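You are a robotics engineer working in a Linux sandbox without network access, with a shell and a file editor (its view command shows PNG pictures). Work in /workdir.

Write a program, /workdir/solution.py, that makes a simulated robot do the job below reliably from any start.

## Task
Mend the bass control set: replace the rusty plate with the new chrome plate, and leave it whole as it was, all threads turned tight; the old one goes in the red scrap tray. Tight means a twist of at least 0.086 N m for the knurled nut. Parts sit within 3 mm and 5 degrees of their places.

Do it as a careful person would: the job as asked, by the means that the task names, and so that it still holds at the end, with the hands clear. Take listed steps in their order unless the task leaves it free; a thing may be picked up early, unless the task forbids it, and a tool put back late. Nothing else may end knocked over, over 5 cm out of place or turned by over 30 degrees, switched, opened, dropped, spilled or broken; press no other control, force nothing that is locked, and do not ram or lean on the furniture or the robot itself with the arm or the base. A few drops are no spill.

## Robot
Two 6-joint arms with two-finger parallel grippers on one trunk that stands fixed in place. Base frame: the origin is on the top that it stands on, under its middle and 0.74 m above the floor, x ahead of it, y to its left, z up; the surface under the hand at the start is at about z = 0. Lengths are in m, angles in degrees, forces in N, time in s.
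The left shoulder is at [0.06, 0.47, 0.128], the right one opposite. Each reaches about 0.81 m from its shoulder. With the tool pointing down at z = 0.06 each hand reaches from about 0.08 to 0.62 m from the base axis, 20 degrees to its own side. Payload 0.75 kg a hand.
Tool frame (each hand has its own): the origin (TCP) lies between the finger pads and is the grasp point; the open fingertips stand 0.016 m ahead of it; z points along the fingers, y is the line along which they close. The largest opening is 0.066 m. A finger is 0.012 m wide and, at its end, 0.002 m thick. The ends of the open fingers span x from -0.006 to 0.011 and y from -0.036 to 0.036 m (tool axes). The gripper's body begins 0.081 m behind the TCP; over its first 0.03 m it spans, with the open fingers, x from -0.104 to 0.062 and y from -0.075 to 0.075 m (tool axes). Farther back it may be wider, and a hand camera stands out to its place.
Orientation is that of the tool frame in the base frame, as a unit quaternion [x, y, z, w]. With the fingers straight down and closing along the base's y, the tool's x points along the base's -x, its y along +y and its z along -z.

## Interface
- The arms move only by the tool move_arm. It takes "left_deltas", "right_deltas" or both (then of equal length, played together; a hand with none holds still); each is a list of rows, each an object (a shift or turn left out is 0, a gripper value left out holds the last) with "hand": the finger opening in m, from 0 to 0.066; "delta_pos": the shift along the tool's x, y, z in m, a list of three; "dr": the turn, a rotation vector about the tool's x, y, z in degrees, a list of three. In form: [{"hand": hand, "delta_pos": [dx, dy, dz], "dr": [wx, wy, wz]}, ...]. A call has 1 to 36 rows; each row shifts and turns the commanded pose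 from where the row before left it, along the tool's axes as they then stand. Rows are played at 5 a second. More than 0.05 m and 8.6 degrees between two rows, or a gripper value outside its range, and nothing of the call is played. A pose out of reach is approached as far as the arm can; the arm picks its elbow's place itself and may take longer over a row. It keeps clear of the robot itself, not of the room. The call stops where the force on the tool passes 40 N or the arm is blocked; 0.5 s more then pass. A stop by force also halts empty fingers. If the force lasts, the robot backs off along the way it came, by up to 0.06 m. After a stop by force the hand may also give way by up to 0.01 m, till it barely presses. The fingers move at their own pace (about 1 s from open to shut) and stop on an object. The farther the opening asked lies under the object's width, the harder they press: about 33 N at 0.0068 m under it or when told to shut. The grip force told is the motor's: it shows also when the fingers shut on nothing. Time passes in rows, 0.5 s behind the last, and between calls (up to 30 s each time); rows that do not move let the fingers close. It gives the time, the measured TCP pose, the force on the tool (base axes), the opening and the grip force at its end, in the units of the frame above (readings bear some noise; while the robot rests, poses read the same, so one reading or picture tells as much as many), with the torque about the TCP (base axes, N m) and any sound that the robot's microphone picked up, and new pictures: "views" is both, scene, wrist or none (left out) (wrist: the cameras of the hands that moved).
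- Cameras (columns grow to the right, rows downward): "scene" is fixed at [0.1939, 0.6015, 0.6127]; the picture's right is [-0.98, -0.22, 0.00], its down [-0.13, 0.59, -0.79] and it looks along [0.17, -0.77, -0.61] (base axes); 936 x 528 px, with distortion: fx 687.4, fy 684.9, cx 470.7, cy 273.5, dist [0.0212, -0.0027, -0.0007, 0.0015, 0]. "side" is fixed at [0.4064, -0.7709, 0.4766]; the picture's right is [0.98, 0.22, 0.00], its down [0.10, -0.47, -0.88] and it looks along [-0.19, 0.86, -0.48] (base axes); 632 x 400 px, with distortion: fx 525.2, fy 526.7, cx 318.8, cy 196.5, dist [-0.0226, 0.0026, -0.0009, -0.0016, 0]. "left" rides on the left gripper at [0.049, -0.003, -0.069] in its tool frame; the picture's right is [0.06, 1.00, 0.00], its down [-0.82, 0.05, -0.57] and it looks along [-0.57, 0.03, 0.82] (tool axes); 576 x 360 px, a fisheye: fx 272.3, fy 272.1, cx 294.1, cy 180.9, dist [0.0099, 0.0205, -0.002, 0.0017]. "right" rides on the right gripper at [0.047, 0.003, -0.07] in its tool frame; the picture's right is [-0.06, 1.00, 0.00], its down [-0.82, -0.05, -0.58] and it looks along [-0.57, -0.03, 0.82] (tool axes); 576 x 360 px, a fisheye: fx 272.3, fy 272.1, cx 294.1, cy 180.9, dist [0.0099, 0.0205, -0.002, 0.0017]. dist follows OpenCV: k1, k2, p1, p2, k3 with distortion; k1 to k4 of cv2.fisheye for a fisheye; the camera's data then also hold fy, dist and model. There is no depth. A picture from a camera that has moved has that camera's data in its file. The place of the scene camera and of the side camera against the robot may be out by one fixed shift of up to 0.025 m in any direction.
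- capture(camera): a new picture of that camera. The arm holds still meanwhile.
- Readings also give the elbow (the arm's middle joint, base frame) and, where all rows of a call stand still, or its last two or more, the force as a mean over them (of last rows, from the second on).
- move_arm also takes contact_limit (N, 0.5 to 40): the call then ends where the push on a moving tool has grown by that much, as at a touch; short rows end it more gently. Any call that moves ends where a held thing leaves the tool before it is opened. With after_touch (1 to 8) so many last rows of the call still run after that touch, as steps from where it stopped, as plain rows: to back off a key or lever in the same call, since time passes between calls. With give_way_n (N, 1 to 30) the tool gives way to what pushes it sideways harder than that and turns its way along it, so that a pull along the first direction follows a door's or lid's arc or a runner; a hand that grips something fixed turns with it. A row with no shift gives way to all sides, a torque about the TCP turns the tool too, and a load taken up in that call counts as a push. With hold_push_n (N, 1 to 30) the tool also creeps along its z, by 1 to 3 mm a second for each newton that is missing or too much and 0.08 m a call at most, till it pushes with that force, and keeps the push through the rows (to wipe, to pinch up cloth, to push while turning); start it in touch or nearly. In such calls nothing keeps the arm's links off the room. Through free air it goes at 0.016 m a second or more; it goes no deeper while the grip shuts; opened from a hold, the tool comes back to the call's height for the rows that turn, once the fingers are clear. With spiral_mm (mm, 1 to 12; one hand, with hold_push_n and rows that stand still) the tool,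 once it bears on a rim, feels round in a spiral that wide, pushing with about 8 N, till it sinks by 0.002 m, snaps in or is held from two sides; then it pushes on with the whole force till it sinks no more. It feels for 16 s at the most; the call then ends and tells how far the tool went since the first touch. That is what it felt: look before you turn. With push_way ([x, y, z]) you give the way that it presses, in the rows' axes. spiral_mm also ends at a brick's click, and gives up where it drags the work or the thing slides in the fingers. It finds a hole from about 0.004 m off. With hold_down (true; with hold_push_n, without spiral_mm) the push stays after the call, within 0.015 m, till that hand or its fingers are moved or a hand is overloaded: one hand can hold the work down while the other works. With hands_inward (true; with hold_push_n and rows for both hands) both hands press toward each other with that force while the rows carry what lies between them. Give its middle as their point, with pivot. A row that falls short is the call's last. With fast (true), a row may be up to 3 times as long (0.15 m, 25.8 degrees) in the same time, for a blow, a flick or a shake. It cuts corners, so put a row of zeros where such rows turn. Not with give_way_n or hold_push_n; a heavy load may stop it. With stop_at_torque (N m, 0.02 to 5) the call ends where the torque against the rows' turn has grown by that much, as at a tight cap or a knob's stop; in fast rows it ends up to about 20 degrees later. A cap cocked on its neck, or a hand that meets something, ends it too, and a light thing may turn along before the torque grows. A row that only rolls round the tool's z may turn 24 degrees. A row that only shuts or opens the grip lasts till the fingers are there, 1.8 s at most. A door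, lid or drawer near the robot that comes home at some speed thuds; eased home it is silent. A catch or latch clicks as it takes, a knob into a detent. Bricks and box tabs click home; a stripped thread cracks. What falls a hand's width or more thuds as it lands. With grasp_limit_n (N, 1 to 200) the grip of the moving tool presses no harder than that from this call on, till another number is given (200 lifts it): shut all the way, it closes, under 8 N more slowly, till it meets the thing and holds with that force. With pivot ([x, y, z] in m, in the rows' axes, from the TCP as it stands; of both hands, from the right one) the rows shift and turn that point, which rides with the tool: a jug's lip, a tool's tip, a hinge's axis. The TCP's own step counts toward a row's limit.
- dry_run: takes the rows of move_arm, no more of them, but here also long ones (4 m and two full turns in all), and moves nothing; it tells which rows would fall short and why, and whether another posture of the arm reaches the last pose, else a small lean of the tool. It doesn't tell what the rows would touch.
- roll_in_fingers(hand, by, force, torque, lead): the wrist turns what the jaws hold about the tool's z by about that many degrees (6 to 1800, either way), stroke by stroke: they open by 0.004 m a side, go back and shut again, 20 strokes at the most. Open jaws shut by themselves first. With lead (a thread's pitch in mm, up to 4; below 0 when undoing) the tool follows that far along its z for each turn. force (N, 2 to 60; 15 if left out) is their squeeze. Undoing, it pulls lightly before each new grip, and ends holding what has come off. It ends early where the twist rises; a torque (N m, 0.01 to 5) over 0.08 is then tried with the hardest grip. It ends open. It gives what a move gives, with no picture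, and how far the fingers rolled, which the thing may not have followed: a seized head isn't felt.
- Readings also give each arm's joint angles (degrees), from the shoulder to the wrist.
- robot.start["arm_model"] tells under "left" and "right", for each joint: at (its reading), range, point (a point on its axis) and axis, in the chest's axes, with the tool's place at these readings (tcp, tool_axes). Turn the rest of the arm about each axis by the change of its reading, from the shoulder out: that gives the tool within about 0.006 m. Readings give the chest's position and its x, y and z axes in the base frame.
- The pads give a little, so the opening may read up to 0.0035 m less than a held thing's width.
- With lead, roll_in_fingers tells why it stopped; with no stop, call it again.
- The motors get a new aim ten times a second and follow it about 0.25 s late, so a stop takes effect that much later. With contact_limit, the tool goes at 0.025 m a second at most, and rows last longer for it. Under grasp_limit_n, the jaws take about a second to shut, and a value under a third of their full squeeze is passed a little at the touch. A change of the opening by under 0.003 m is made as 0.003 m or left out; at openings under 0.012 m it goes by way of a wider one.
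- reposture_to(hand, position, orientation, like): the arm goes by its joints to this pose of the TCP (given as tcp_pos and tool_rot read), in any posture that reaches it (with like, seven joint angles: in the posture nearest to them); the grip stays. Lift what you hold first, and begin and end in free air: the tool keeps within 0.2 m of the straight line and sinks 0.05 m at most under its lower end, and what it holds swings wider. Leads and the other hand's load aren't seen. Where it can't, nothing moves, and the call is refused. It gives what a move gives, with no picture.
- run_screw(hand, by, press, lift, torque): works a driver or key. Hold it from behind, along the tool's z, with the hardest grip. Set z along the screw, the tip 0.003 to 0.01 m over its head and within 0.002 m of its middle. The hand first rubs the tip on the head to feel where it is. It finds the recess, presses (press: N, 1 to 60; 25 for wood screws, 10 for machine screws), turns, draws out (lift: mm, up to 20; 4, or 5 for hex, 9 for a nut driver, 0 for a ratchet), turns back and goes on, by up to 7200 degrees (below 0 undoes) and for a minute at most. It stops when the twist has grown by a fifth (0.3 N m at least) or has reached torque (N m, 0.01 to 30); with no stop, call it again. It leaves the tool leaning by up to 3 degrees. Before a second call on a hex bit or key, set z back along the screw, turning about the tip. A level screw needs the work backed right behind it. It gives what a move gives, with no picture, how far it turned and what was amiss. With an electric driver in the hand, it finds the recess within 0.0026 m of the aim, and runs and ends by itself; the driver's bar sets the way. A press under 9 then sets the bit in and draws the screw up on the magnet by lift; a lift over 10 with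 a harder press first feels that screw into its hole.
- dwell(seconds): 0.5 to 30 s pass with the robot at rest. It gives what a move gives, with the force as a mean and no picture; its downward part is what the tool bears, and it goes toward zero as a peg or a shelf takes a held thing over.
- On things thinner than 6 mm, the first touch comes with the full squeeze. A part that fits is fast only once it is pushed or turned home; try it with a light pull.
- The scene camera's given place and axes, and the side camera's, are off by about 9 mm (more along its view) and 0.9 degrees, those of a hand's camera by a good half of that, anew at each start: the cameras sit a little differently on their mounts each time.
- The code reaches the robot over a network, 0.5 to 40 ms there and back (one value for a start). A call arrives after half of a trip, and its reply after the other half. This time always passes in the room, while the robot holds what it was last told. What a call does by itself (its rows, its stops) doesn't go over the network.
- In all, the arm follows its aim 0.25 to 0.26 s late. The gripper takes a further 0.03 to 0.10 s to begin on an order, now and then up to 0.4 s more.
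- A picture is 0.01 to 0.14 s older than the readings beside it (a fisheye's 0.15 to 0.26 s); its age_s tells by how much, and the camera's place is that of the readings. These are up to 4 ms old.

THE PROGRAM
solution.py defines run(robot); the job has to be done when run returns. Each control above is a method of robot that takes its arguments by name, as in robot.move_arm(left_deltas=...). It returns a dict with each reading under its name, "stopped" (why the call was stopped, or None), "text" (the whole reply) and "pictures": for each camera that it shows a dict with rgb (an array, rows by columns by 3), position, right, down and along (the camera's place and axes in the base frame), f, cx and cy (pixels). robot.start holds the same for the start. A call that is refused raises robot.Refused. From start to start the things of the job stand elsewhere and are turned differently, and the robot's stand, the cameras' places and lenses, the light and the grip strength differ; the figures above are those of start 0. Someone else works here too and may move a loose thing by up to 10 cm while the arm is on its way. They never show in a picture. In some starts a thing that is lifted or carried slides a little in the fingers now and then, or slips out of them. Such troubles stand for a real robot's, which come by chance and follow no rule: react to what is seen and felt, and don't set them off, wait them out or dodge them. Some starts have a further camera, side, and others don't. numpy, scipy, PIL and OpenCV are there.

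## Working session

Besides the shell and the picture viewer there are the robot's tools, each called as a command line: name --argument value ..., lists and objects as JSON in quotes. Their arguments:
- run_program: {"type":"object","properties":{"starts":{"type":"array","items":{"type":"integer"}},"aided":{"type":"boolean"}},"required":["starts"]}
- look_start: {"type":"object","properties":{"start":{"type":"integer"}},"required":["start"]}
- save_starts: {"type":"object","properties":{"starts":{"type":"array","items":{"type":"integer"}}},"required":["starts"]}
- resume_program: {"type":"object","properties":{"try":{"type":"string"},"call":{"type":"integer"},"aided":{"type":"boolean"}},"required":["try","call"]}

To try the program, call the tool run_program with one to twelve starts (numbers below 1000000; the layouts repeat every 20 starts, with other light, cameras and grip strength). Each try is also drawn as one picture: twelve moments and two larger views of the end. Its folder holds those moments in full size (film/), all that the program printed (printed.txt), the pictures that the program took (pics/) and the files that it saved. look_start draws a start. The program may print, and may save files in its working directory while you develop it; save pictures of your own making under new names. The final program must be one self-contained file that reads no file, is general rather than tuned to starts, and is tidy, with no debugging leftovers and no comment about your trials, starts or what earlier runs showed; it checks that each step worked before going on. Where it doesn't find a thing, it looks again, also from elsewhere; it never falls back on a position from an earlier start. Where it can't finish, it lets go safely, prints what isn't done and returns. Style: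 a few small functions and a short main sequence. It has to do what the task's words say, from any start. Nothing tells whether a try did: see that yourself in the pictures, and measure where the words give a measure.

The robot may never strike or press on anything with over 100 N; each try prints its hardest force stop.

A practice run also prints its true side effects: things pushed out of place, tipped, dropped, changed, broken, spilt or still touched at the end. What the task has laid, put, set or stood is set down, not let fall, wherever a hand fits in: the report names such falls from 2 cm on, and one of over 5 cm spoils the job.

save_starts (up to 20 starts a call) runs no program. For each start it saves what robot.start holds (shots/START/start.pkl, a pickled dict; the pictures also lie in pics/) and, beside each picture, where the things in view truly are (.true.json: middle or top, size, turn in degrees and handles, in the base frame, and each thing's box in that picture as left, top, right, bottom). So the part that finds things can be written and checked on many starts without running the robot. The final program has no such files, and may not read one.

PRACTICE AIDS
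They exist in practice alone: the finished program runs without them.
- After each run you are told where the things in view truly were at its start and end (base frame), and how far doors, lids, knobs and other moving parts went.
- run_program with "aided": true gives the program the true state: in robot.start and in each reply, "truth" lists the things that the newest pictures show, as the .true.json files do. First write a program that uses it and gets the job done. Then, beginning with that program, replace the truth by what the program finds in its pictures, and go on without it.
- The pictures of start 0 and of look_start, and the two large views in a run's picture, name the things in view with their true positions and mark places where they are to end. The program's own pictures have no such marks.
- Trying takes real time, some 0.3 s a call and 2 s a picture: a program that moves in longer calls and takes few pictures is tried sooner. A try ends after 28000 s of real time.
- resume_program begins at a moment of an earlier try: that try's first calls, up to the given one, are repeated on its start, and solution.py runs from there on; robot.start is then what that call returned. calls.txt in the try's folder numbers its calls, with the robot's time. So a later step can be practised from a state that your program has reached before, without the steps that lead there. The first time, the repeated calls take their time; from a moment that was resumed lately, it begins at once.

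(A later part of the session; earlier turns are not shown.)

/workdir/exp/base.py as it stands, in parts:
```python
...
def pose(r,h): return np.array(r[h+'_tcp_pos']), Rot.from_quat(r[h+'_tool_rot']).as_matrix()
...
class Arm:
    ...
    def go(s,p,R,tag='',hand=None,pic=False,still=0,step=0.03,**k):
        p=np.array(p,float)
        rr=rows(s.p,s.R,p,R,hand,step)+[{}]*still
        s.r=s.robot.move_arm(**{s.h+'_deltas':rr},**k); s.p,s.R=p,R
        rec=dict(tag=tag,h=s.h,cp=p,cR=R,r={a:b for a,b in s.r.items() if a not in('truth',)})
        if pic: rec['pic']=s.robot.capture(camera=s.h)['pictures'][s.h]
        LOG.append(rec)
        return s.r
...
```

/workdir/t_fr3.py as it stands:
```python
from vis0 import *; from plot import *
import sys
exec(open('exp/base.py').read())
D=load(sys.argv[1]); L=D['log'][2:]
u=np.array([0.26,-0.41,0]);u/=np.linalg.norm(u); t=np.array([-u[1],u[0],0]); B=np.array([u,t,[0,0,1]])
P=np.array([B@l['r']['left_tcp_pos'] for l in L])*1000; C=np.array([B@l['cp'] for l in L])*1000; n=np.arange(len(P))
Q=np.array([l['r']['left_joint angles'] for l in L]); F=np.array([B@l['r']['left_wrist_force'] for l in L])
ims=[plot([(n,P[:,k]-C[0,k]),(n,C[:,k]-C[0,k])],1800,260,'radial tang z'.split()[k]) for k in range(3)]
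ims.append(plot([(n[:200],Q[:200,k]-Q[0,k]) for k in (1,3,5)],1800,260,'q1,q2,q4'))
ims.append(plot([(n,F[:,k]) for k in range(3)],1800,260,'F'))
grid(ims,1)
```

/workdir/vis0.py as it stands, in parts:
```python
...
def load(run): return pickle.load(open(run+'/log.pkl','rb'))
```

run_program --starts '[0]' --aided true

```text
start 0: the program ran to its end; ended at 199 s after 267 calls; force stops 0; side effects: none; picture: runs/005_start0/film.png
truly, at the start (base frame, m): chrome plate middle [0.268, 0.137, 0.019], turned -23.0 degrees; knurled nut middle [0.366, 0.012, 0.039], turned -90.0 degrees; dome knob middle [0.366, 0.012, 0.053], turned -90.0 degrees; knurled nut middle [0.366, -0.04, 0.039], turned -90.0 degrees; dome knob middle [0.366, -0.04, 0.053], turned -90.0 degrees; knurled nut middle [0.366, -0.092, 0.039], turned -90.0 degrees; dome knob middle [0.366, -0.092, 0.053], turned -90.0 degrees; rusty plate middle [0.366, -0.04, 0.035], turned -90.0 degrees; red scrap tray top [0.318, -0.256, 0.004], turned -88.0 degrees; scrap tray middle [0.318, -0.256, 0.014], turned -88.0 degrees; plate rest middle [0.268, 0.137, 0.009], turned -113.0 degrees; leaflet middle [0.608, 0.037, 0.133], turned -94.0 degrees; ferrite bar middle [0.296, -0.48, 0.018], turned -90.0 degrees; keeper bar middle [0.351, -0.48, 0.018], turned -90.0 degrees; ribbed board middle [0.351, -0.48, 0.007], turned -90.0 degrees; keeper bar middle [0.406, -0.48, 0.018], turned -90.0 degrees
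truly, at the end (base frame, m): chrome plate middle [0.268, 0.137, 0.019], turned -23.0 degrees; knurled nut middle [0.366, 0.012, 0.039], turned -90.0 degrees; dome knob middle [0.366, 0.012, 0.053], turned -90.0 degrees; knurled nut middle [0.366, -0.04, 0.039], turned -90.0 degrees; dome knob middle [0.366, -0.04, 0.053], turned -90.0 degrees; knurled nut middle [0.366, -0.092, 0.039], turned -90.0 degrees; dome knob middle [0.366, -0.092, 0.053], turned -90.0 degrees; rusty plate middle [0.366, -0.04, 0.035], turned -90.0 degrees; red scrap tray top [0.318, -0.256, 0.004], turned -88.0 degrees; plate rest middle [0.268, 0.137, 0.009], turned -113.0 degrees; scrap tray middle [0.318, -0.256, 0.014], turned -88.0 degrees; ferrite bar middle [0.296, -0.48, 0.018], turned -90.0 degrees; leaflet middle [0.608, 0.037, 0.133], turned -94.0 degrees; keeper bar middle [0.351, -0.48, 0.018], turned -90.0 degrees; ribbed board middle [0.351, -0.48, 0.007], turned -90.0 degrees; keeper bar middle [0.406, -0.48, 0.018], turned -90.0 degrees
```

```bash
cd /workdir; python3 t_fr3.py runs/005_start0
```

```text
(no output)
```

View /workdir/pics/m.png

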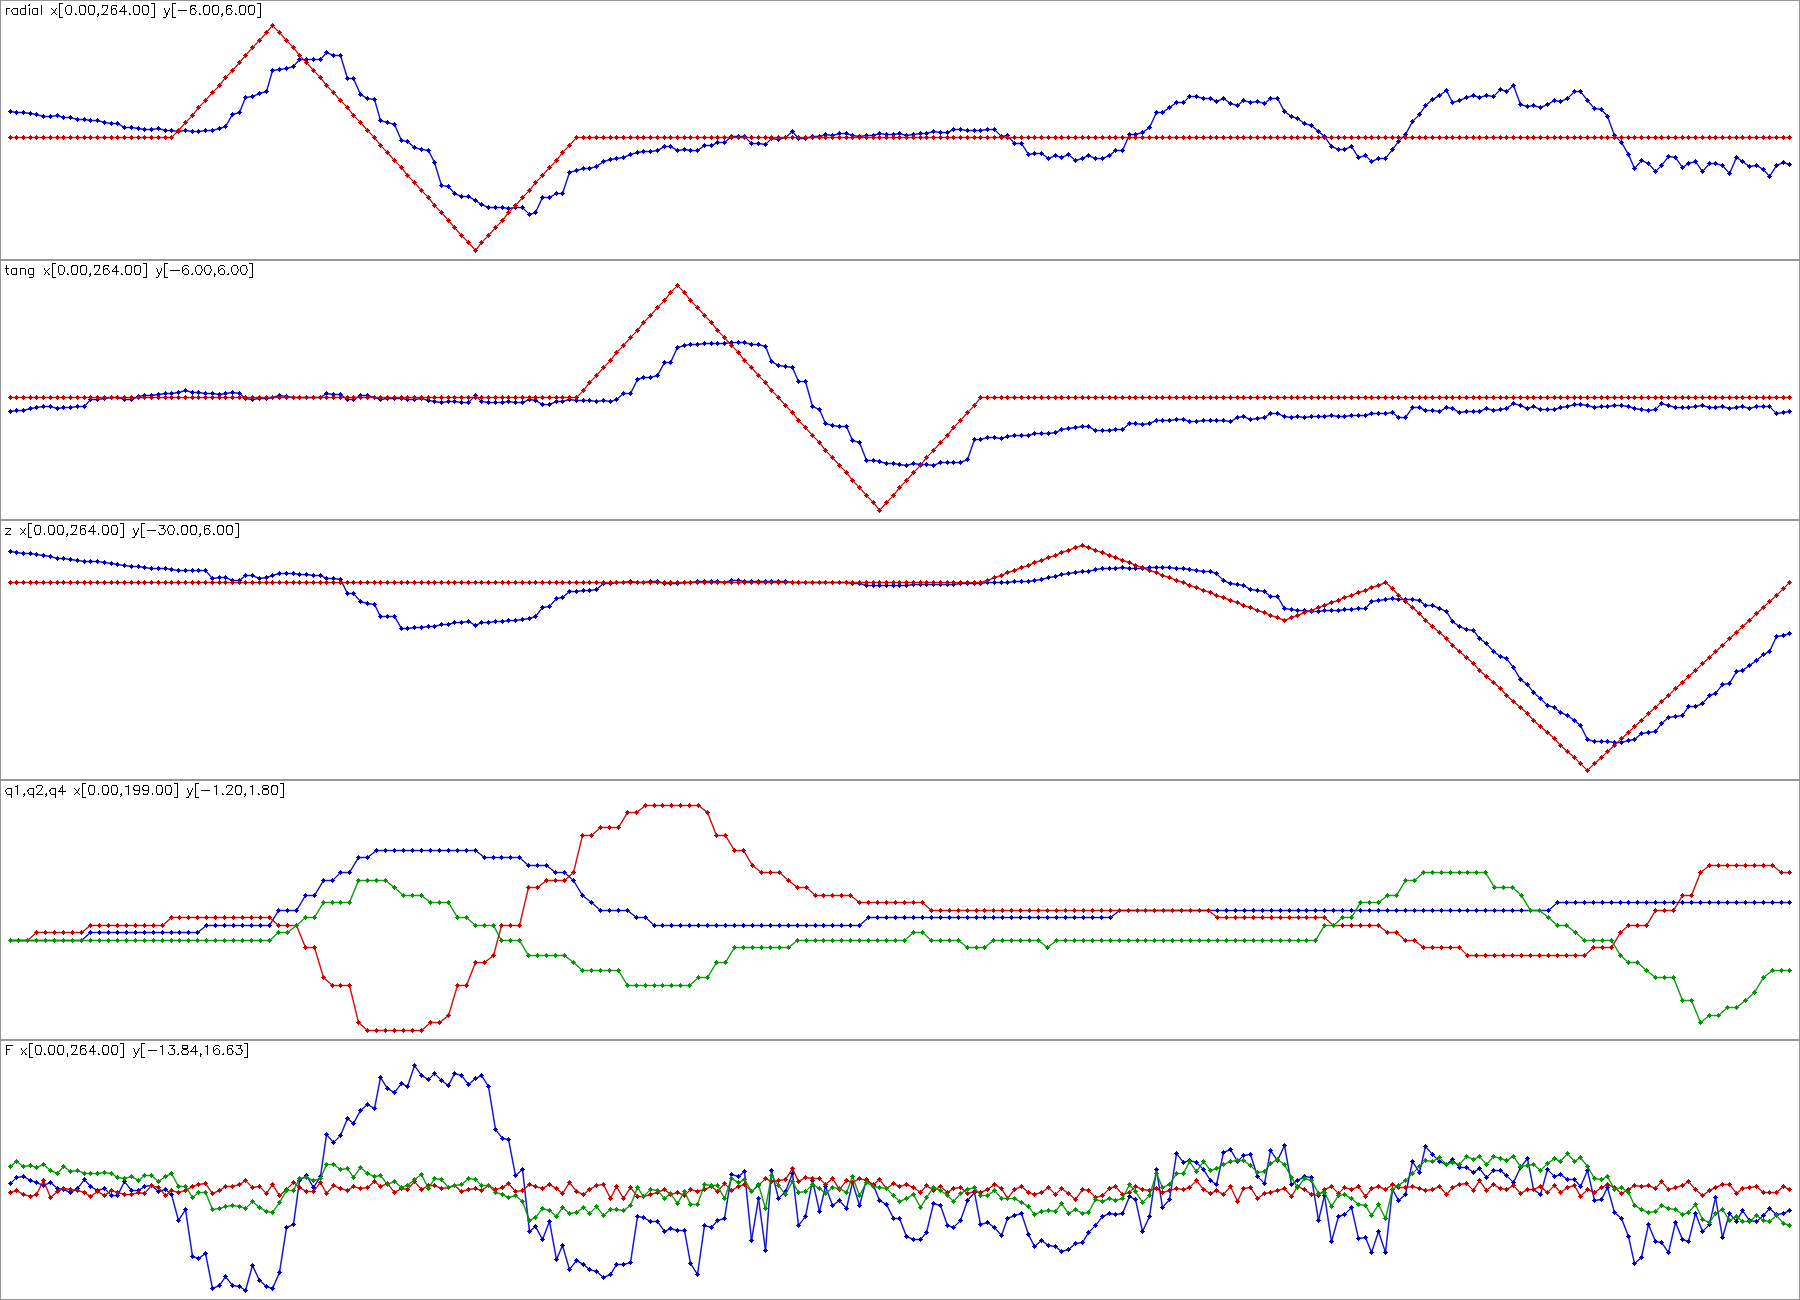

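```bash
cd /workdir; mkdir -p src; cat > src/a_geom.py <<'E'
"""Mend the bass control set: swap its rusty plate for the chrome one.

Every fine move is guided by a hand camera. The camera is first placed against the fingers that it
sees; the wooden base of the set, which is screwed to the table, then tells where the hand truly is.
"""
import cv2
import numpy as np
from scipy.ndimage import gaussian_filter, gaussian_filter1d, map_coordinates
from scipy.spatial.transform import Rotation

MM = 0.001
UP = np.array([0.0, 0.0, 1.0])
DOWN = np.diag([-1.0, 1.0, -1.0])
TIP = 0.016

# Sizes of the set. Heights are above the table; the base's frame has y along the row of pots.
BASE_HALF = np.array([0.032, 0.0953])
BASE_TOP = 0.0178
SCREWS = np.array([[x, y, 0.021] for x in (-0.0222, 0.0222) for y in (-0.0855, 0.0855)])
POT_PITCH = 0.052
PLATE_HALF = np.array([0.016, 0.080])
PLATE_TOP = 0.036
KNOB_TOP = 0.062

# Edges of the finger on the +y side, from its inner face: outer ridge, tip, far side of the pad.
FINGER = MM * np.array([[[4.9, 1.97, 16], [12.56, 18.48, -22]],
                        [[4.9, 0, 16], [-4.9, 0, 16]],
                        [[-4.9, -0.05, 16], [-28.95, 6.71, -50]]])
PAD_X = 0.003


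class Trouble(Exception):
    """A step did not work."""


# ---------------------------------------------------------------- geometry

def turn(vector):
    """Rotation matrix of a rotation vector in degrees."""
    return Rotation.from_rotvec(np.asarray(vector, float), degrees=True).as_matrix()


def turn_vector(matrix):
    return Rotation.from_matrix(matrix).as_rotvec(degrees=True)


def yawed(angle):
    return turn(angle * UP)


def norm(vectors):
    return np.linalg.norm(vectors, axis=-1)


def grid(*ranges):
    return np.stack(np.meshgrid(*ranges), -1).reshape(-1, len(ranges))


class Frame:
    """A place and three axes."""

    def __init__(self, position, axes):
        self.position, self.axes = np.array(position, float), np.array(axes, float)

    def outer(self, points):
        return np.asarray(points) @ self.axes.T + self.position

    def inner(self, points):
        return (np.asarray(points) - self.position) @ self.axes

    def __matmul__(self, other):
        return Frame(self.outer(other.position), self.axes @ other.axes)

    def inverse(self):
        return Frame(-self.position @ self.axes, self.axes.T)

    def nudged(self, change):
        """Shifted by change[:3] and turned about its own origin by change[3:], in the outer axes."""
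        return Frame(self.position + change[:3], turn(change[3:]) @ self.axes)


def outline(points, along, out):
    """Edge samples, each with a neighbour along the edge and one on its brighter side."""
    points = np.asarray(points, float)
    return np.stack([points, points + 1e-5 * np.asarray(along), points + 1e-5 * np.asarray(out)])


def line(start, end, out, count, span=(0.04, 0.96)):
    start, end = np.asarray(start, float), np.asarray(end, float)
    return outline(start + np.linspace(*span, count)[:, None] * (end - start), end - start, out)


def arc(centre, radius, count, middle=0.0, width=360.0, out=1):
    angles = np.radians(middle + width * ((np.arange(count) + 0.5) / count - 0.5))
    spokes = np.c_[np.cos(angles), np.sin(angles), np.zeros(count)]
    return outline(np.asarray(centre) + radius * spokes, np.cross(UP, spokes), out * spokes)


def joined(outlines):
    return np.concatenate(outlines, axis=1)


# ---------------------------------------------------------------- pictures

def sample(image, pixels):
    return map_coordinates(image, [pixels[..., 1], pixels[..., 0]], order=1, mode="nearest")


class Picture:
    """A fisheye picture, its colours divided by those of the table."""

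    def __init__(self, shot):
        self.focal = np.array([shot["f"], shot["fy"]])
        self.centre = np.array([shot["cx"], shot["cy"]])
        self.series = np.r_[shot["dist"][::-1], 1.0]
        rgb = shot["rgb"].astype(np.float32)
        self.size = np.array(rgb.shape[1::-1])
        some = rgb[::4, ::4].reshape(-1, 3)
        some = some[some[:, 1] > 0.7 * np.percentile(some[:, 1], 90)]
        self.rgb = rgb / np.median(some, axis=0)
        self.grey = gaussian_filter(self.rgb[..., 1:].mean(axis=2), 0.4)
        red, green, blue = np.moveaxis(gaussian_filter(self.rgb, (1, 1, 0)) + 0.01, 2, 0)
        self.wood = ((red > 1.2 * green) & (red < 2.1 * green) & (red > 1.25 * blue) & (red > 0.14)).astype(np.float32)
        self.red = ((red > 2.1 * green) & (red > 0.25)).astype(np.float32)

    def project(self, points):
        """Pixels of points given in the camera's frame."""
        radius = np.hypot(points[..., 0], points[..., 1]) + 1e-12
        angle = np.arctan2(radius, points[..., 2])
        scale = angle * np.polyval(self.series, angle ** 2) / radius
        return points[..., :2] * scale[..., None] * self.focal + self.centre

    def rays(self, pixels):
        flat = (pixels - self.centre) / self.focal
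        bent = norm(flat)[..., None] + 1e-12
        angle = bent
        for _ in range(8):
            angle = bent / np.polyval(self.series, angle ** 2)
        return np.concatenate([np.sin(angle) * flat / bent, np.cos(angle)], axis=-1)

    def shows(self, pixels, margin=4):
        inside = ((pixels > margin) & (pixels < self.size - 1 - margin)).all(axis=-1)
        return inside & (norm(pixels - self.centre) < 1.07 * self.focal[0] - margin)


def edge_normals(pixels):
    along, out = pixels[1] - pixels[0], pixels[2] - pixels[0]
    normals = np.c_[-along[:, 1], along[:, 0]] / (norm(along)[:, None] + 1e-30)
    return normals * np.sign((normals * out).sum(axis=1))[:, None]


def find_edges(image, pixels, normals, reach):
    """The steepest rise within reach along each normal: its pixel and its height."""
    steps = np.arange(-reach - 2, reach + 2.01, 0.25)
    profile = sample(image, pixels[:, None] + steps[:, None] * normals[:, None])
    rise = 8 * gaussian_filter1d(profile, 2.5, axis=1, order=1, mode="nearest")
    best = 8 + rise[:, 8:-8].argmax(axis=1)
    before, peak, after = (rise[np.arange(len(best)), best + k] for k in (-1, 0, 1))
    fine = np.clip(0.5 * (before - after) / (before - 2 * peak + after - 1e-9), -1, 1)
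    is_peak = (peak >= before) & (peak >= after)
    return pixels + (steps[best] + 0.25 * fine)[:, None] * normals, peak * is_peak


def fit_edges(draw, detect, start, spread, reaches):
    """Fit a model's numbers so that its outline lies on the edges of a picture.

    draw(numbers) gives the outline's pixels, detect(pixels, normals, reach) the edges found there and
    which of them count; spread is how far from zero each number is expected to lie.
    Returns the numbers and which samples ended on an edge.
    """
    numbers, spread = np.array(start, float), np.asarray(spread, float)
    for reach in reaches:
        pixels = draw(numbers)
        normals = edge_normals(pixels)
        found, good = detect(pixels[0], normals, reach)
        slopes = np.stack([((draw(numbers + step)[0] - pixels[0]) * normals).sum(axis=1)
                           for step in np.diag(1e-3 * spread)], axis=1) / 1e-3
        misses = ((found - pixels[0]) * normals).sum(axis=1)
        change = np.zeros(len(numbers))
        for scale in reach * np.array([1.0, 0.6, 0.4, 0.25, 0.25, 0.25]):
            weights = good / (1 + ((misses - slopes @ change) / scale) ** 2) ** 2 / max(0.25 * reach, 0.6) ** 2
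            change = np.linalg.solve(slopes.T @ (weights[:, None] * slopes) + np.eye(len(numbers)),
                                     slopes.T @ (weights * misses) - numbers / spread)
        numbers = numbers + change * spread
    return numbers, good & (abs(misses - slopes @ change) < 0.8)


def finger_outline(opening):
    one = joined([line(*FINGER[0], (1, 1, 1), 14, (0.06, 0.8)), line(*FINGER[1], (0, -1, 0.3), 6, (0.2, 0.8)),
                  line(*FINGER[2], (-0.3, -1, 0), 18, (0.04, 0.8))]) + [PAD_X, opening / 2, 0]
    return joined([one, one * [1, -1, 1]])


def fit_mount(mount, views):
    """The camera's frame in the tool's, from (picture, opening) pairs; and the share of edges met."""
    edges = [finger_outline(opening) for _, opening in views]
    shifts = grid(*3 * [np.arange(-18, 18.1, 1.5) * MM])
    scores = 0
    for (picture, _), edge in zip(views, edges):
        edge = edge[:, edge[0, :, 2] > 0]
        dark = gaussian_filter((picture.grey < 0.4).astype(float), 2.5)
        normals = edge_normals(picture.project(mount.inner(edge)))
        pixels = picture.project(mount.inner(edge[0] - shifts[:, None]))
        scores = scores + (sample(dark, pixels - 4 * normals) - sample(dark, pixels + 4 * normals)).mean(axis=1)

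    def draw(change):
        return joined([picture.project(mount.nudged(change).inner(edge)) for (picture, _), edge in zip(views, edges)])

    def detect(pixels, normals, reach):
        parts = zip(views, np.split(pixels, len(views)), np.split(normals, len(views)))
        found, rise = map(np.concatenate, zip(*(find_edges(view[0].grey, p, n, reach) for view, p, n in parts)))
        return found, (rise > 0.1) & views[0][0].shows(found)

    change, met = fit_edges(draw, detect, np.r_[shifts[scores.argmax()], 0, 0, 0], 3 * [0.008] + 3 * [0.45],
                            (16, 10, 6, 3, 2, 2))
    return mount.nudged(change), met.mean()


def base_outline(eye):
    """What a camera at eye, in the base's frame, sees of its edges and screws; and which are screws."""
    (x, y), rims = BASE_HALF, []
    for side in (-1, 1):
        z = 0 if side * eye[0] > x else BASE_TOP
        long_edge = line([side * x, -y, z], [side * x, y, z], (side, 0, 0), 48)
        beside_label = (abs((long_edge[0, :, 1] / POT_PITCH + 0.5) % 1 - 0.5) > 0.36) | (abs(long_edge[0, :, 1]) > 0.072)
        rims.append(long_edge[:, beside_label | (side > 0)])
        z = 0 if side * eye[1] > y else BASE_TOP
        rims.append(line([-x, side * y, z], [x, side * y, z], (0, side, 0), 16, (0.07, 0.93)))
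    rims = joined(rims)
    edges = joined([rims] + [arc(screw, 0.0035, 12, out=-1) for screw in SCREWS])
    sight = eye - edges[0]
    hidden = np.zeros(edges.shape[1], bool)
    for z in np.linspace(PLATE_TOP - 0.002, KNOB_TOP, 6):
        at = edges[0] + sight * ((z - edges[0, :, 2]) / sight[:, 2])[:, None]
        if z < PLATE_TOP:
            nearest, radius = np.clip(at[:, 1], -0.064, 0.064), PLATE_HALF[0]
        else:
            nearest, radius = POT_PITCH * np.clip(np.round(at[:, 1] / POT_PITCH), -1, 1), 0.010
        hidden |= np.hypot(at[:, 0], at[:, 1] - nearest) < radius + 0.0015
    return edges[:, ~hidden], (np.arange(len(hidden)) >= rims.shape[1])[~hidden]


def fit_base(picture, tool, mount, shift, tilt):
    """Correct a tool frame, given in the base's frame and good to about shift (m) and tilt (degrees).

    Returns the frame and how many samples met the long edges, the ends and the screws.
    """
    camera = tool @ mount
    edges, screw = base_outline(camera.position)
    wide = 3 * shift + 3 * np.radians(tilt) * tool.position[2]
    start = np.zeros(6)
    if wide > 0.004:
        steps = np.linspace(-wide, wide, 25)
        shifts = grid(steps, steps, np.linspace(-2 * shift, 2 * shift, 7))
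        rims = edges[:, ~screw]
        normals = edge_normals(picture.project(camera.inner(rims)))
        pixels = picture.project(camera.inner(rims[0] - shifts[:, None]))
        wood = gaussian_filter(picture.wood, 1.2)
        scores = sample(wood, pixels - 3 * normals) * np.clip(sample(picture.grey, pixels + 3 * normals), 0, 0.7)
        start[:3] = shifts[(scores * (1 - sample(wood, pixels + 3 * normals))).sum(axis=1).argmax()]

    def detect(pixels, normals, reach):
        found, rise = find_edges(picture.grey, pixels, normals, reach)
        on_wood = sample(picture.wood, found - 2.5 * normals) > 0.5
        return found, (rise > 0.07) & on_wood & picture.shows(found) & ((reach < 5) | ~screw)

    change = start
    for reaches in ((8, 6, 4), (4, 3, 2, 2)):
        edges, screw = base_outline((tool.nudged(change) @ mount).position)
        change, met = fit_edges(lambda c: picture.project((tool.nudged(c) @ mount).inner(edges)), detect, change,
                                3 * [shift] + 3 * [tilt], reaches)
    end = abs(edges[0, :, 1]) > BASE_HALF[1] - 1e-4
    return tool.nudged(change), np.array([(met & ~screw & ~end).sum(), (met & end).sum(), (met & screw).sum()])
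E
cat > t_trk.py <<'E'
exec(open('src/a_geom.py').read())
import pickle,glob,time
np.set_printoptions(precision=4,suppress=True,linewidth=200)
old=pickle.load(open('mounts.pkl','rb'))
def tf(r,h): return Frame(r[h+'_tcp_pos'],Rotation.from_quat(r[h+'_tool_rot']).as_matrix())
OUT=[]
for run in sorted(glob.glob('runs/003_*')):
    D=pickle.load(open(run+'/log.pkl','rb')); ctr=np.array([t for t in D['start']['truth'] if t['name']=='rusty plate'][0]['centre'])*[1,1,0]
    for h in ('left','right'):
        L=[l for l in D['log'] if l['tag']=='cal' and l['h']==h]; s=L[0]['pic']
        m0=tf(L[0]['r'],h).inverse()@Frame(s['position'],Rotation.from_matrix(np.c_[s['right'],s['down'],s['along']]).as_matrix())
        t=time.time(); m,q=fit_mount(m0,[(Picture(l['pic']),l['r'][h+'_gripper_width']) for l in (L[0],L[2])])
        print(run,h,((m.position-old[run+h][0]-[PAD_X,0,0])*1000).round(2),turn_vector(m.axes@old[run+h][1].T).round(2),round(q,2),round(time.time()-t,2))
        corr=np.zeros(6); first=True; rows=[]
        for l in D['log']:
            if l['tag']!='blk' or l['h']!=h: continue
            T=tf(l['r'],h); T.position-=ctr; t=time.time()
            F,n=fit_base(Picture(l['pic']),T.nudged(corr),m,*((0.008,4) if first else (0.002,0.7)))
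            c=np.r_[F.position-T.position,turn_vector(F.axes@T.axes.T)]
            if first: corr=c
            first=False; rows.append(c); OUT.append((run,h,l['r'],T,c,n))
            if run[-2:] in('t5',): print('    ',T.position,(c[:3]*1000).round(1),c[3:].round(2),n,round(time.time()-t,2))
        rows=np.array(rows)[[0,1,2,3,4,5,6,8]]; print('   mean',(rows.mean(0)*[1000,1000,1000,1,1,1]).round(1),'sd',(rows.std(0)*[1000,1000,1000,1,1,1]).round(2))
pickle.dump([(a,b,r,T.position,T.axes,c,n) for a,b,r,T,c,n in OUT],open('corr.pkl','wb'))
E
python3 t_trk.py
```

```text
runs/003_start0 left [ 0.04  0.07 -0.2 ] [0.04 0.02 0.02] 0.98 0.38
   mean [ 0.4 -2.5  1.1  0.5 -1.  -0. ] sd [0.42 0.58 0.43 0.1  0.14 0.11]
runs/003_start0 right [ 0.13 -0.01 -0.06] [-0.01 -0.07 -0.  ] 0.84 0.33
   mean [-1.6  6.9 -0.6 -0.4 -3.1  1.1] sd [0.32 0.58 0.51 0.09 0.16 0.13]
runs/003_start1 left [-0.08  0.11  0.1 ] [0.06 0.03 0.05] 0.94 0.32
   mean [ -2.9 -12.6  -0.3  -0.5  -4.9  -1.1] sd [0.76 0.89 0.46 0.2  0.21 0.27]
runs/003_start1 right [-0.02 -0.3   0.06] [-0.1   0.03 -0.14] 0.82 0.35
   mean [ 2.7 -6.8 -1.3 -1.7  1.2  1.9] sd [0.21 0.25 0.34 0.12 0.1  0.08]
runs/003_start14 left [ 0.05  0.06 -0.02] [ 0.03 -0.03  0.03] 0.95 0.33
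   mean [-2.  -4.7  0.5 -0.3 -0.1 -1. ] sd [0.6  0.68 0.5  0.14 0.1  0.05]
runs/003_start14 right [-0.02 -0.02  0.06] [ 0.03  0.01 -0.03] 0.71 0.21
   mean [-0.3 -2.7 -1.2 -0.3  1.3 -1.5] sd [0.37 0.8  0.32 0.12 0.17 0.13]
runs/003_start17 left [ 0.12  0.18 -0.18] [ 0.07 -0.02  0.08] 0.99 0.32
   mean [ 1.9  5.3  0.6  1.5  1.2 -1.1] sd [0.25 0.85 0.51 0.14 0.08 0.05]
runs/003_start17 right [-0.   -0.04 -0.25] [-0.01  0.1  -0.03] 0.77 0.24
   mean [-0.5 -3.2  2.8 -0.3  1.6 -1.9] sd [0.38 0.91 0.57 0.26 0.1  0.14]
runs/003_start19 left [0.01 0.14 0.03] [ 0.05 -0.02  0.06] 0.96 0.23
   mean [ 3.2  3.4  0.5  2.1  0.2 -4.2] sd [0.29 0.85 0.6  0.23 0.08 0.08]
runs/003_start19 right [-0.01 -0.02  0.1 ] [ 0.02 -0.02 -0.03] 0.81 0.31
   mean [-3.5  3.1  0.4  1.5  0.9 -5.2] sd [0.69 0.81 0.7  0.15 0.19 0.14]
runs/003_start4 left [ 0.07  0.06 -0.08] [ 0.03 -0.02  0.03] 0.88 0.27
   mean [-3.2 -8.3  1.4 -2.2 -0.9  5.8] sd [0.74 0.46 0.73 0.09 0.17 0.05]
runs/003_start4 right [ 0.14 -0.21 -0.03] [-0.1  -0.08 -0.09] 0.86 0.32
   mean [ 2.   6.1 -2.  -2.8 -6.3  5.3] sd [0.52 0.78 1.45 0.22 0.12 0.41]
runs/003_start5 left [-0.02  0.04 -0.12] [0.01 0.04 0.03] 0.95 0.36
     [0.0005 0.0574 0.1716] [-4.3  1.3  3.4] [-2.72  4.79  2.46] [61 32 43] 0.16
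     [0.0012 0.0539 0.1156] [-3.7  1.1  3.6] [-2.65  4.86  3.43] [51 24 33] 0.14
     [0.0003 0.0557 0.1204] [-3.9  1.1  2.6] [-2.75  4.59  3.21] [48 16 24] 0.17
     [0.0009 0.0545 0.1211] [-3.6  1.2  2.6] [-2.74  4.57  3.12] [31 16 24] 0.17
     [0.0002 0.0549 0.1213] [-3.7  1.9  2.6] [-3.01  4.85  3.38] [58 17 27] 0.14
     [0.0003 0.0551 0.1215] [-3.7  2.6  2.9] [-2.76  4.8   3.2 ] [66 21 25] 0.14
     [-0.0587  0.0519  0.1054] [-4.7  2.   2.8] [-2.49  4.9   3.67] [30 18 27] 0.12
     [-0.0395  0.0523  0.106 ] [-5.3  4.3 -1.5] [-1.88  5.23  3.83] [23 24 32] 0.12
     [-0.0115  0.0556  0.1085] [-3.6  0.3  5.4] [-2.74  4.65  3.41] [45 24 30] 0.14
   mean [-3.9  1.4  3.2 -2.7  4.8  3.2] sd [0.39 0.64 0.88 0.14 0.12 0.33]
runs/003_start5 right [ 0.02 -0.05 -0.1 ] [-0.01  0.01 -0.03] 0.82 0.42
     [ 0.0005 -0.054   0.1715] [-2.9  6.2  0.8] [ 0.78 -0.42 -2.36] [61 32 39] 0.2
     [ 0.002  -0.0512  0.1138] [-3.3  5.4  0.4] [ 0.92 -0.59 -2.43] [43 25 27] 0.18
     [ 0.0006 -0.0542  0.1164] [-2.9  5.1  1.2] [ 0.88 -0.25 -2.35] [55 16 13] 0.17
     [ 0.0014 -0.0531  0.1164] [-2.6  4.2 -0.3] [ 1.2  -0.47 -2.25] [65 20 27] 0.19
     [ 0.0016 -0.0532  0.1173] [-2.2  5.8 -0. ] [ 1.07 -0.46 -2.4 ] [48 16 15] 0.21
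     [ 0.0007 -0.0529  0.1176] [-2.1  5.5 -0.2] [ 0.99 -0.6  -2.18] [33 16 18] 0.2
     [-0.0549 -0.0528  0.1052] [-3.5  5.6  0.1] [ 1.11 -0.23 -2.45] [32 22 34] 0.15
     [-0.0262 -0.0528  0.1064] [-5.4  6.2  0.1] [ 1.92  0.39 -1.76] [19 24 27] 0.11
     [-0.0004 -0.0543  0.1113] [-3.3  5.1 -0. ] [ 1.18 -0.66 -2.45] [44 25 26] 0.15
   mean [-2.8  5.4  0.3  1.  -0.5 -2.4] sd [0.5  0.53 0.5  0.14 0.15 0.09]
runs/003_start9 left [-0.09  0.03  0.02] [0.   0.05 0.02] 0.98 0.41
   mean [-1.4 -2.5  0.8 -1.7  0.7  0.3] sd [0.47 0.67 0.5  0.19 0.1  0.14]
runs/003_start9 right [-0.1  -0.1  -0.03] [-0.04  0.09 -0.05] 0.8 0.36
   mean [ 0.3  3.9 -0.5 -1.2 -2.1 -3.7] sd [0.62 0.97 0.48 0.24 0.19 0.26]
```

```bash
cd /workdir; cat > t_axis.py <<'E'
import pickle,numpy as np
np.set_printoptions(precision=2,suppress=True,linewidth=200)
O=pickle.load(open('corr.pkl','rb'))
for h in ('left','right'):
    A=np.array([o[5] for o in O if o[1]==h]).reshape(-1,9,6)*[1000,1000,1000,1,1,1]
    A=A-A[:,[1]]
    print(h); print(np.c_[A.mean(0),A.std(0)])
E
python3 t_axis.py
```

```text
left
[[ 0.23  0.05  0.21 -0.07  0.07 -0.02  0.48  0.4   0.2   0.08  0.12  0.48]
 [ 0.    0.    0.    0.    0.    0.    0.    0.    0.    0.    0.    0.  ]
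 [ 0.48 -0.17 -0.78 -0.09 -0.01 -0.03  0.29  0.34  0.35  0.15  0.15  0.13]
 [ 0.86 -0.11 -0.99 -0.11 -0.12 -0.05  0.35  0.23  0.23  0.13  0.09  0.14]
 [ 0.51  0.98 -0.37 -0.27  0.22  0.04  0.25  0.47  0.92  0.23  0.18  0.11]
 [ 0.52  1.44 -0.71 -0.24 -0.02 -0.03  0.28  0.55  0.25  0.16  0.14  0.15]
 [-0.57 -0.17 -0.08 -0.14  0.13  0.04  0.66  0.95  0.47  0.18  0.18  0.1 ]
 [-1.59 -0.79 -0.55 -0.15  0.48 -0.22  1.87  2.89  2.09  0.94  0.58  0.82]
 [-0.06 -0.01  0.07 -0.11 -0.03 -0.05  0.24  0.62  0.73  0.27  0.08  0.08]]
right
[[-0.05  0.59  0.21 -0.12  0.2  -0.15  0.44  0.47  0.3   0.13  0.19  0.52]
 [ 0.    0.    0.    0.    0.    0.    0.    0.    0.    0.    0.    0.  ]
 [ 0.22 -0.42  0.72 -0.02  0.32 -0.02  0.46  0.4   0.73  0.18  0.15  0.07]
 [ 0.7  -1.51 -0.22  0.24  0.21  0.07  0.19  0.75  0.46  0.27  0.13  0.13]
 [ 0.45  0.44  0.19 -0.02  0.11  0.02  0.45  0.62  0.96  0.12  0.15  0.11]
 [ 0.89  0.11 -0.33 -0.04  0.02  0.12  0.25  0.26  0.36  0.07  0.11  0.12]
 [-0.07  0.16  0.03  0.02  0.23  0.02  0.3   0.63  0.58  0.24  0.16  0.16]
 [-0.95  0.82  0.47  0.51  0.44  0.22  2.02  2.36  2.89  0.82  0.6   0.79]
 [ 0.23 -0.27 -0.5   0.02  0.03 -0.01  0.46  0.35  1.07  0.2   0.14  0.08]]
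```

```bash
cd /workdir; sed -i 's/^PAD_X = .*/PAD_X = 0.0037/' src/a_geom.py; cat > exp/e5.py <<'E'
def Jw(a):
    J=a.J(); p,R=pose(a.r,a.h); d=-0.2*R[:,2]
    return (J[:3,:3]+np.cross(J[3:,:3].T,d).T)*np.pi/180
def settle(a,t,mode):
    errs=[]; boost=np.zeros(3); last=None
    for i in range(25):
        p,R=pose(a.r,a.h); e=t-p; errs.append(e)
        if np.hypot(e[0],e[1])<0.0003 and abs(e[2])<0.001: break
        if mode=='I': d=e
        elif mode[0]=='D':
            J=Jw(a); eq=np.linalg.solve(J,e); lag=np.linalg.solve(J,a.p-p); s=np.sign(eq)
            band=np.array([0.27,0.55,0.3])*float(mode[1:]); need=np.abs(eq)>np.array([0.02,0.04,0.04])
            d=J@(eq+need*s*np.maximum(0,band-lag*s))
        elif mode=='M':
            J=Jw(a); eq=np.linalg.solve(J,e); s=np.sign(eq); need=np.abs(eq)>np.array([0.02,0.04,0.04])
            d=J@(np.where(need,s*np.maximum(abs(eq),[0.08,0.15,0.1]),eq))
        a.go(a.p+d,a.R)
    return i,errs
def run(robot):
    A={h:Arm(robot,h) for h in ('left','right')}
    A['right'].go([0.25,-0.3,0.22],DOWN)
    a=A['left']; rng=np.random.default_rng(0)
    for c in ([0.32,0.06,0.13],[0.366,0.012,0.12]):
      for mode in ('I','M','D0.6','D1.0'):
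        rng=np.random.default_rng(0); N=[];drift=[]
        for k in range(8):
            t=np.array(c)+rng.normal(size=3)*[0.002,0.002,0.005]
            a.go(t,DOWN)
            n,errs=settle(a,t,mode); N.append(n)
            p=pose(a.r,'left')[0]; a.go(a.p,a.R); drift.append(np.linalg.norm((pose(a.r,'left')[0]-p)[:2]))
            if k==3: print((np.array(errs)*1000).round(1).tolist())
        print(c,mode,N,np.round(np.array(drift)*1000,1))
E
cat exp/base.py exp/e5.py > solution.py
```

```text
(no output)
```

run_program --starts '[4]' --aided true

```text
start 4: the program ran to its end; ended at 1322 s after 1711 calls; force stops 0; side effects: none; picture: runs/006_start4/film.png
truly, at the start (base frame, m): chrome plate middle [0.296, 0.291, 0.019], turned -29.0 degrees; knurled nut middle [0.266, 0.112, 0.039], turned -90.0 degrees; dome knob middle [0.266, 0.112, 0.053], turned -90.0 degrees; knurled nut middle [0.266, 0.06, 0.039], turned -90.0 degrees; dome knob middle [0.266, 0.06, 0.053], turned -90.0 degrees; knurled nut middle [0.266, 0.008, 0.039], turned -90.0 degrees; dome knob middle [0.266, 0.008, 0.053], turned -90.0 degrees; rusty plate middle [0.266, 0.06, 0.035], turned -90.0 degrees; red scrap tray top [0.298, -0.105, 0.004], turned 82.0 degrees; scrap tray middle [0.298, -0.105, 0.014], turned 82.0 degrees; plate rest middle [0.296, 0.291, 0.009], turned -119.0 degrees; leaflet middle [0.549, 0.128, 0.133], turned -90.0 degrees; keeper bar middle [0.306, -0.38, 0.018], turned -90.0 degrees; keeper bar middle [0.251, -0.38, 0.018], turned -90.0 degrees; ribbed board middle [0.251, -0.38, 0.007], turned -90.0 degrees; ferrite bar middle [0.196, -0.38, 0.018], turned -90.0 degrees
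truly, at the end (base frame, m): chrome plate middle [0.296, 0.291, 0.019], turned -29.0 degrees; knurled nut middle [0.266, 0.112, 0.039], turned -90.0 degrees; dome knob middle [0.266, 0.112, 0.053], turned -90.0 degrees; knurled nut middle [0.266, 0.06, 0.039], turned -90.0 degrees; dome knob middle [0.266, 0.06, 0.053], turned -90.0 degrees; knurled nut middle [0.266, 0.008, 0.039], turned -90.0 degrees; dome knob middle [0.266, 0.008, 0.053], turned -90.0 degrees; rusty plate middle [0.266, 0.06, 0.035], turned -90.0 degrees; red scrap tray top [0.298, -0.105, 0.004], turned 82.0 degrees; scrap tray middle [0.298, -0.105, 0.014], turned 82.0 degrees; keeper bar middle [0.251, -0.38, 0.018], turned -90.0 degrees; leaflet middle [0.549, 0.128, 0.133], turned -90.0 degrees; keeper bar middle [0.306, -0.38, 0.018], turned -90.0 degrees; ferrite bar middle [0.196, -0.38, 0.018], turned -90.0 degrees; ribbed board middle [0.251, -0.38, 0.007], turned -90.0 degrees; plate rest middle [0.296, 0.291, 0.009], turned -119.0 degrees
, [2.2, -3.5, 2.0], [1.5, -2.2, -3.0], [0.8, -0.9, -3.3], [-1.1, 2.3, 5.0], [2.6, -3.9, 0.6], [1.8, -2.8, -3.4], [0.6, -0.6, -4.0], [-1.5, 2.5, 5.0]]
[0.32, 0.06, 0.13] D1.0 [24, 7, 24, 24, 24, 24, 24, 24] [0.1 0.1 0.4 0.3 0.6 0.2 0.6 0.1]
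[[0.3, -4.6, 10.4], [-0.2, 0.9, -16.7], [0.1, 1.4, 5.5], [1.0, -0.4, 5.9], [1.4, -0.7, -1.2], [0.3, 0.4, -5.2], [-0.8, 2.4, -4.5], [0.9, -0.0, 9.6], [1.5, -0.7, 1.4], [0.9, 0.2, -5.6], [-0.8, 2.5, -5.0], [-0.4, -0.9, 9.9], [-0.1, -1.7, 0.2], [-0.3, -1.2, -3.4], [-1.5, 0.3, -4.8], [-1.5, 0.7, 0.3], [-0.5, -0.7, 5.7], [0.6, -2.2, 4.1], [-0.7, -0.4, -7.6], [-1.7, 1.8, -4.1], [0.3, 0.2, 7.2], [1.8, -2.1, 5.1], [0.4, 0.3, -10.1], [-0.7, 2.2, -3.7], [0.6, 0.1, 9.2]]
[0.366, 0.012, 0.12] I [24, 24, 24, 24, 24, 24, 24, 24] [0.1 0.  0.  0.  0.  0.4 0.1 0.1]
[[1.1, -4.5, 3.0], [1.0, -3.2, -7.8], [0.8, -0.1, -3.9], [-0.8, 1.8, -1.4], [-0.3, 1.4, 4.5], [0.8, -0.3, 6.2], [1.7, -1.1, 1.7], [0.3, 0.7, -9.7], [-0.5, 2.1, -0.4], [0.5, 0.2, 7.1], [1.5, -1.5, 1.9], [0.5, -0.0, -5.7], [-0.6, 1.3, -3.8], [-0.7, 0.4, 3.6], [0.3, -1.1, 3.7], [0.5, -1.1, 0.4], [-0.5, 0.2, -6.0], [-1.6, 1.2, -1.9], [-0.5, -0.4, 6.6], [1.0, -1.9, 3.3], [-0.2, -0.2, -7.9], [-1.9, 1.9, -5.3], [-0.1, -0.6, 10.2], [1.6, -2.2, 4.2], [0.4, 0.4, -9.6]]
[0.366, 0.012, 0.12] M [24, 24, 24, 24, 24, 24, 24, 24] [0.1 0.  0.1 0.2 0.  0.3 0.6 0.2]
[[3.0, -7.1, 2.0], [0.2, -0.6, -12.4], [3.9, -5.2, -1.3], [2.0, -1.9, -11.2], [-1.5, 3.2, 10.8], [5.0, -6.4, -2.6], [1.4, -0.6, -14.3], [4.0, -4.9, -1.7], [2.4, -2.6, -10.1], [-2.4, 4.3, 13.3], [3.8, -4.7, -0.5], [1.9, -2.4, -12.4], [-2.2, 3.4, 10.9], [3.6, -5.4, 0.0], [1.2, -2.2, -12.9], [-1.5, 3.4, 10.1], [4.0, -4.6, -1.4], [2.4, -2.3, -12.1], [-2.0, 4.3, 11.4], [4.0, -4.7, -1.5], [2.2, -2.0, -12.4], [-1.9, 3.3, 9.7], [3.2, -5.2, -1.9], [1.5, -2.6, -11.5], [-1.8, 2.6, 10.5]]
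[0.366, 0.012, 0.12] D0.6 [24, 24, 24, 24, 24, 24, 24, 24] [0.4 0.2 0.3 0.1 0.3 0.1 0.1 0.1]
[[3.1, -6.3, 2.7], [2.3, 0.2, -14.8], [5.7, -4.8, -3.7], [3.2, -1.4, -11.4], [-2.7, 2.8, 10.5], [5.3, -5.0, -1.8], [3.3, -1.4, -13.8], [-1.2, 4.6, 11.0], [3.7, -5.7, -3.8], [1.6, -2.8, -11.7], [-1.8, 4.3, 10.2], [5.1, -4.7, -4.1], [3.2, -2.2, -10.8], [-2.6, 3.7, 11.0], [4.3, -6.6, -2.5], [1.1, -2.1, -13.3], [-1.4, 4.6, 13.1], [5.4, -5.2, -3.9], [2.9, -1.4, -10.9], [-2.3, 3.6, 12.1], [3.6, -6.0, -3.0], [2.2, -2.1, -11.7], [-0.9, 3.9, 11.3], [5.7, -6.0, -3.8], [1.1, -0.6, -15.1]]
[0.366, 0.012, 0.12] D1.0 [24, 24, 24, 24, 24, 24, 24, 24] [0.7 0.1 0.2 1.  1.2 0.3 0.6 0.2]
```

```bash
cd /workdir; cut -c1-420 runs/006_start4/printed.txt
```

```text
[[-3.8, -1.8, 0.2], [-0.5, 0.6, 0.2], [-0.5, 1.0, 0.2], [-0.1, 1.2, 0.6], [0.6, 0.4, 1.9], [0.9, 0.1, 1.9], [1.8, -1.1, 2.0], [1.3, -0.5, -1.6], [0.7, 0.6, -3.2], [-0.5, 2.3, -3.5], [0.2, 1.2, 1.8], [0.1, 1.1, 1.9], [-0.1, -0.5, 2.2], [0.4, -1.9, 2.0], [0.1, -1.5, -1.0], [0.2, -1.1, -1.7], [-0.5, -0.2, -2.8], [-1.5, 1.0, -3.0], [-1.9, 1.7, -0.9], [-0.7, -0.1, 4.0], [0.1, -1.1, 4.4], [0.8, -2.1, 1.4], [0.1, -0.9, -2.1
[0.32, 0.06, 0.13] I [24, 24, 24, 24, 24, 24, 24, 24] [0.3 0.1 0.4 0.1 0.1 0.1 0.2 0.3]
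[[-0.5, -3.6, 4.9], [-0.1, -0.7, -2.1], [-0.0, 0.1, -3.1], [-0.8, 2.2, -2.9], [-0.4, 0.8, 2.4], [0.3, 0.4, 2.5], [1.1, -0.9, 2.5], [1.5, -1.7, 1.1], [0.3, 0.3, -4.2], [-0.7, 2.3, -4.4], [-0.7, 1.6, 0.7], [0.2, 0.2, 3.2], [0.9, -0.8, 3.0], [1.4, -1.7, 1.6], [-0.7, -0.1, -4.4], [-2.3, 2.4, -4.6], [-0.9, -0.2, 3.9], [-0.1, -1.7, 3.8], [0.3, -2.0, 1.0], [-0.2, -0.9, -1.8], [-0.5, -0.2, -2.9], [-1.7, 1.7, -3.0], [-1.4, 1.
[0.32, 0.06, 0.13] M [24, 24, 24, 24, 24, 24, 24, 24] [0.1 0.1 0.  0.2 0.1 0.1 0.1 0.1]
[[-1.3, -4.3, 3.4], [0.9, -0.3, -3.4], [0.2, 1.1, 2.9], [2.6, -2.8, 2.4], [1.9, -1.4, -3.3], [-0.0, -0.2, -5.8], [-1.9, 2.5, 1.4], [0.7, -1.9, 5.7], [1.3, -2.7, 2.7], [-0.1, -0.3, -4.3], [-1.8, 2.2, 0.6], [1.2, -2.2, 5.8], [1.6, -2.6, 2.4], [0.1, 0.5, -5.9], [-0.8, 1.7, 1.4], [1.3, -1.7, 3.4], [1.6, -2.4, 2.5], [0.1, -0.0, -5.5], [-1.2, 2.1, 1.0], [1.3, -1.9, 4.3], [1.7, -2.6, 2.1], [-0.0, 0.5, -5.7], [-1.1, 1.8, 1.0
[0.32, 0.06, 0.13] D0.6 [24, 24, 24, 24, 24, 24, 24, 24] [0.1 0.1 0.1 0.1 0.1 0.1 0.4 0.1]
[[-1.1, -3.2, 2.5], [1.9, -1.8, 1.0], [1.0, 0.1, -3.6], [-0.4, 2.1, 3.2], [1.6, -3.4, 1.5], [1.2, -2.5, -2.7], [0.4, -1.1, -2.8], [-0.3, 0.2, -1.2], [-1.2, 2.5, 4.7], [2.5, -3.4, 0.8], [2.1, -2.6, -2.5], [-0.3, 0.6, -4.0], [-0.7, 1.7, 4.0], [2.2, -3.9, 0.7], [1.4, -2.8, -3.6], [-0.3, 0.4, -4.4], [-1.4, 1.8, 2.6], [2.2, -3.5, 2.0], [1.5, -2.2, -3.0], [0.8, -0.9, -3.3], [-1.1, 2.3, 5.0], [2.6, -3.9, 0.6], [1.8, -2.8, -
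[0.32, 0.06, 0.13] D1.0 [24, 7, 24, 24, 24, 24, 24, 24] [0.1 0.1 0.4 0.3 0.6 0.2 0.6 0.1]
[[0.3, -4.6, 10.4], [-0.2, 0.9, -16.7], [0.1, 1.4, 5.5], [1.0, -0.4, 5.9], [1.4, -0.7, -1.2], [0.3, 0.4, -5.2], [-0.8, 2.4, -4.5], [0.9, -0.0, 9.6], [1.5, -0.7, 1.4], [0.9, 0.2, -5.6], [-0.8, 2.5, -5.0], [-0.4, -0.9, 9.9], [-0.1, -1.7, 0.2], [-0.3, -1.2, -3.4], [-1.5, 0.3, -4.8], [-1.5, 0.7, 0.3], [-0.5, -0.7, 5.7], [0.6, -2.2, 4.1], [-0.7, -0.4, -7.6], [-1.7, 1.8, -4.1], [0.3, 0.2, 7.2], [1.8, -2.1, 5.1], [0.4, 0.3,
[0.366, 0.012, 0.12] I [24, 24, 24, 24, 24, 24, 24, 24] [0.1 0.  0.  0.  0.  0.4 0.1 0.1]
[[1.1, -4.5, 3.0], [1.0, -3.2, -7.8], [0.8, -0.1, -3.9], [-0.8, 1.8, -1.4], [-0.3, 1.4, 4.5], [0.8, -0.3, 6.2], [1.7, -1.1, 1.7], [0.3, 0.7, -9.7], [-0.5, 2.1, -0.4], [0.5, 0.2, 7.1], [1.5, -1.5, 1.9], [0.5, -0.0, -5.7], [-0.6, 1.3, -3.8], [-0.7, 0.4, 3.6], [0.3, -1.1, 3.7], [0.5, -1.1, 0.4], [-0.5, 0.2, -6.0], [-1.6, 1.2, -1.9], [-0.5, -0.4, 6.6], [1.0, -1.9, 3.3], [-0.2, -0.2, -7.9], [-1.9, 1.9, -5.3], [-0.1, -0.6,
[0.366, 0.012, 0.12] M [24, 24, 24, 24, 24, 24, 24, 24] [0.1 0.  0.1 0.2 0.  0.3 0.6 0.2]
[[3.0, -7.1, 2.0], [0.2, -0.6, -12.4], [3.9, -5.2, -1.3], [2.0, -1.9, -11.2], [-1.5, 3.2, 10.8], [5.0, -6.4, -2.6], [1.4, -0.6, -14.3], [4.0, -4.9, -1.7], [2.4, -2.6, -10.1], [-2.4, 4.3, 13.3], [3.8, -4.7, -0.5], [1.9, -2.4, -12.4], [-2.2, 3.4, 10.9], [3.6, -5.4, 0.0], [1.2, -2.2, -12.9], [-1.5, 3.4, 10.1], [4.0, -4.6, -1.4], [2.4, -2.3, -12.1], [-2.0, 4.3, 11.4], [4.0, -4.7, -1.5], [2.2, -2.0, -12.4], [-1.9, 3.3, 9.
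[0.366, 0.012, 0.12] D0.6 [24, 24, 24, 24, 24, 24, 24, 24] [0.4 0.2 0.3 0.1 0.3 0.1 0.1 0.1]
[[3.1, -6.3, 2.7], [2.3, 0.2, -14.8], [5.7, -4.8, -3.7], [3.2, -1.4, -11.4], [-2.7, 2.8, 10.5], [5.3, -5.0, -1.8], [3.3, -1.4, -13.8], [-1.2, 4.6, 11.0], [3.7, -5.7, -3.8], [1.6, -2.8, -11.7], [-1.8, 4.3, 10.2], [5.1, -4.7, -4.1], [3.2, -2.2, -10.8], [-2.6, 3.7, 11.0], [4.3, -6.6, -2.5], [1.1, -2.1, -13.3], [-1.4, 4.6, 13.1], [5.4, -5.2, -3.9], [2.9, -1.4, -10.9], [-2.3, 3.6, 12.1], [3.6, -6.0, -3.0], [2.2, -2.1, -11
[0.366, 0.012, 0.12] D1.0 [24, 24, 24, 24, 24, 24, 24, 24] [0.7 0.1 0.2 1.  1.2 0.3 0.6 0.2]
```

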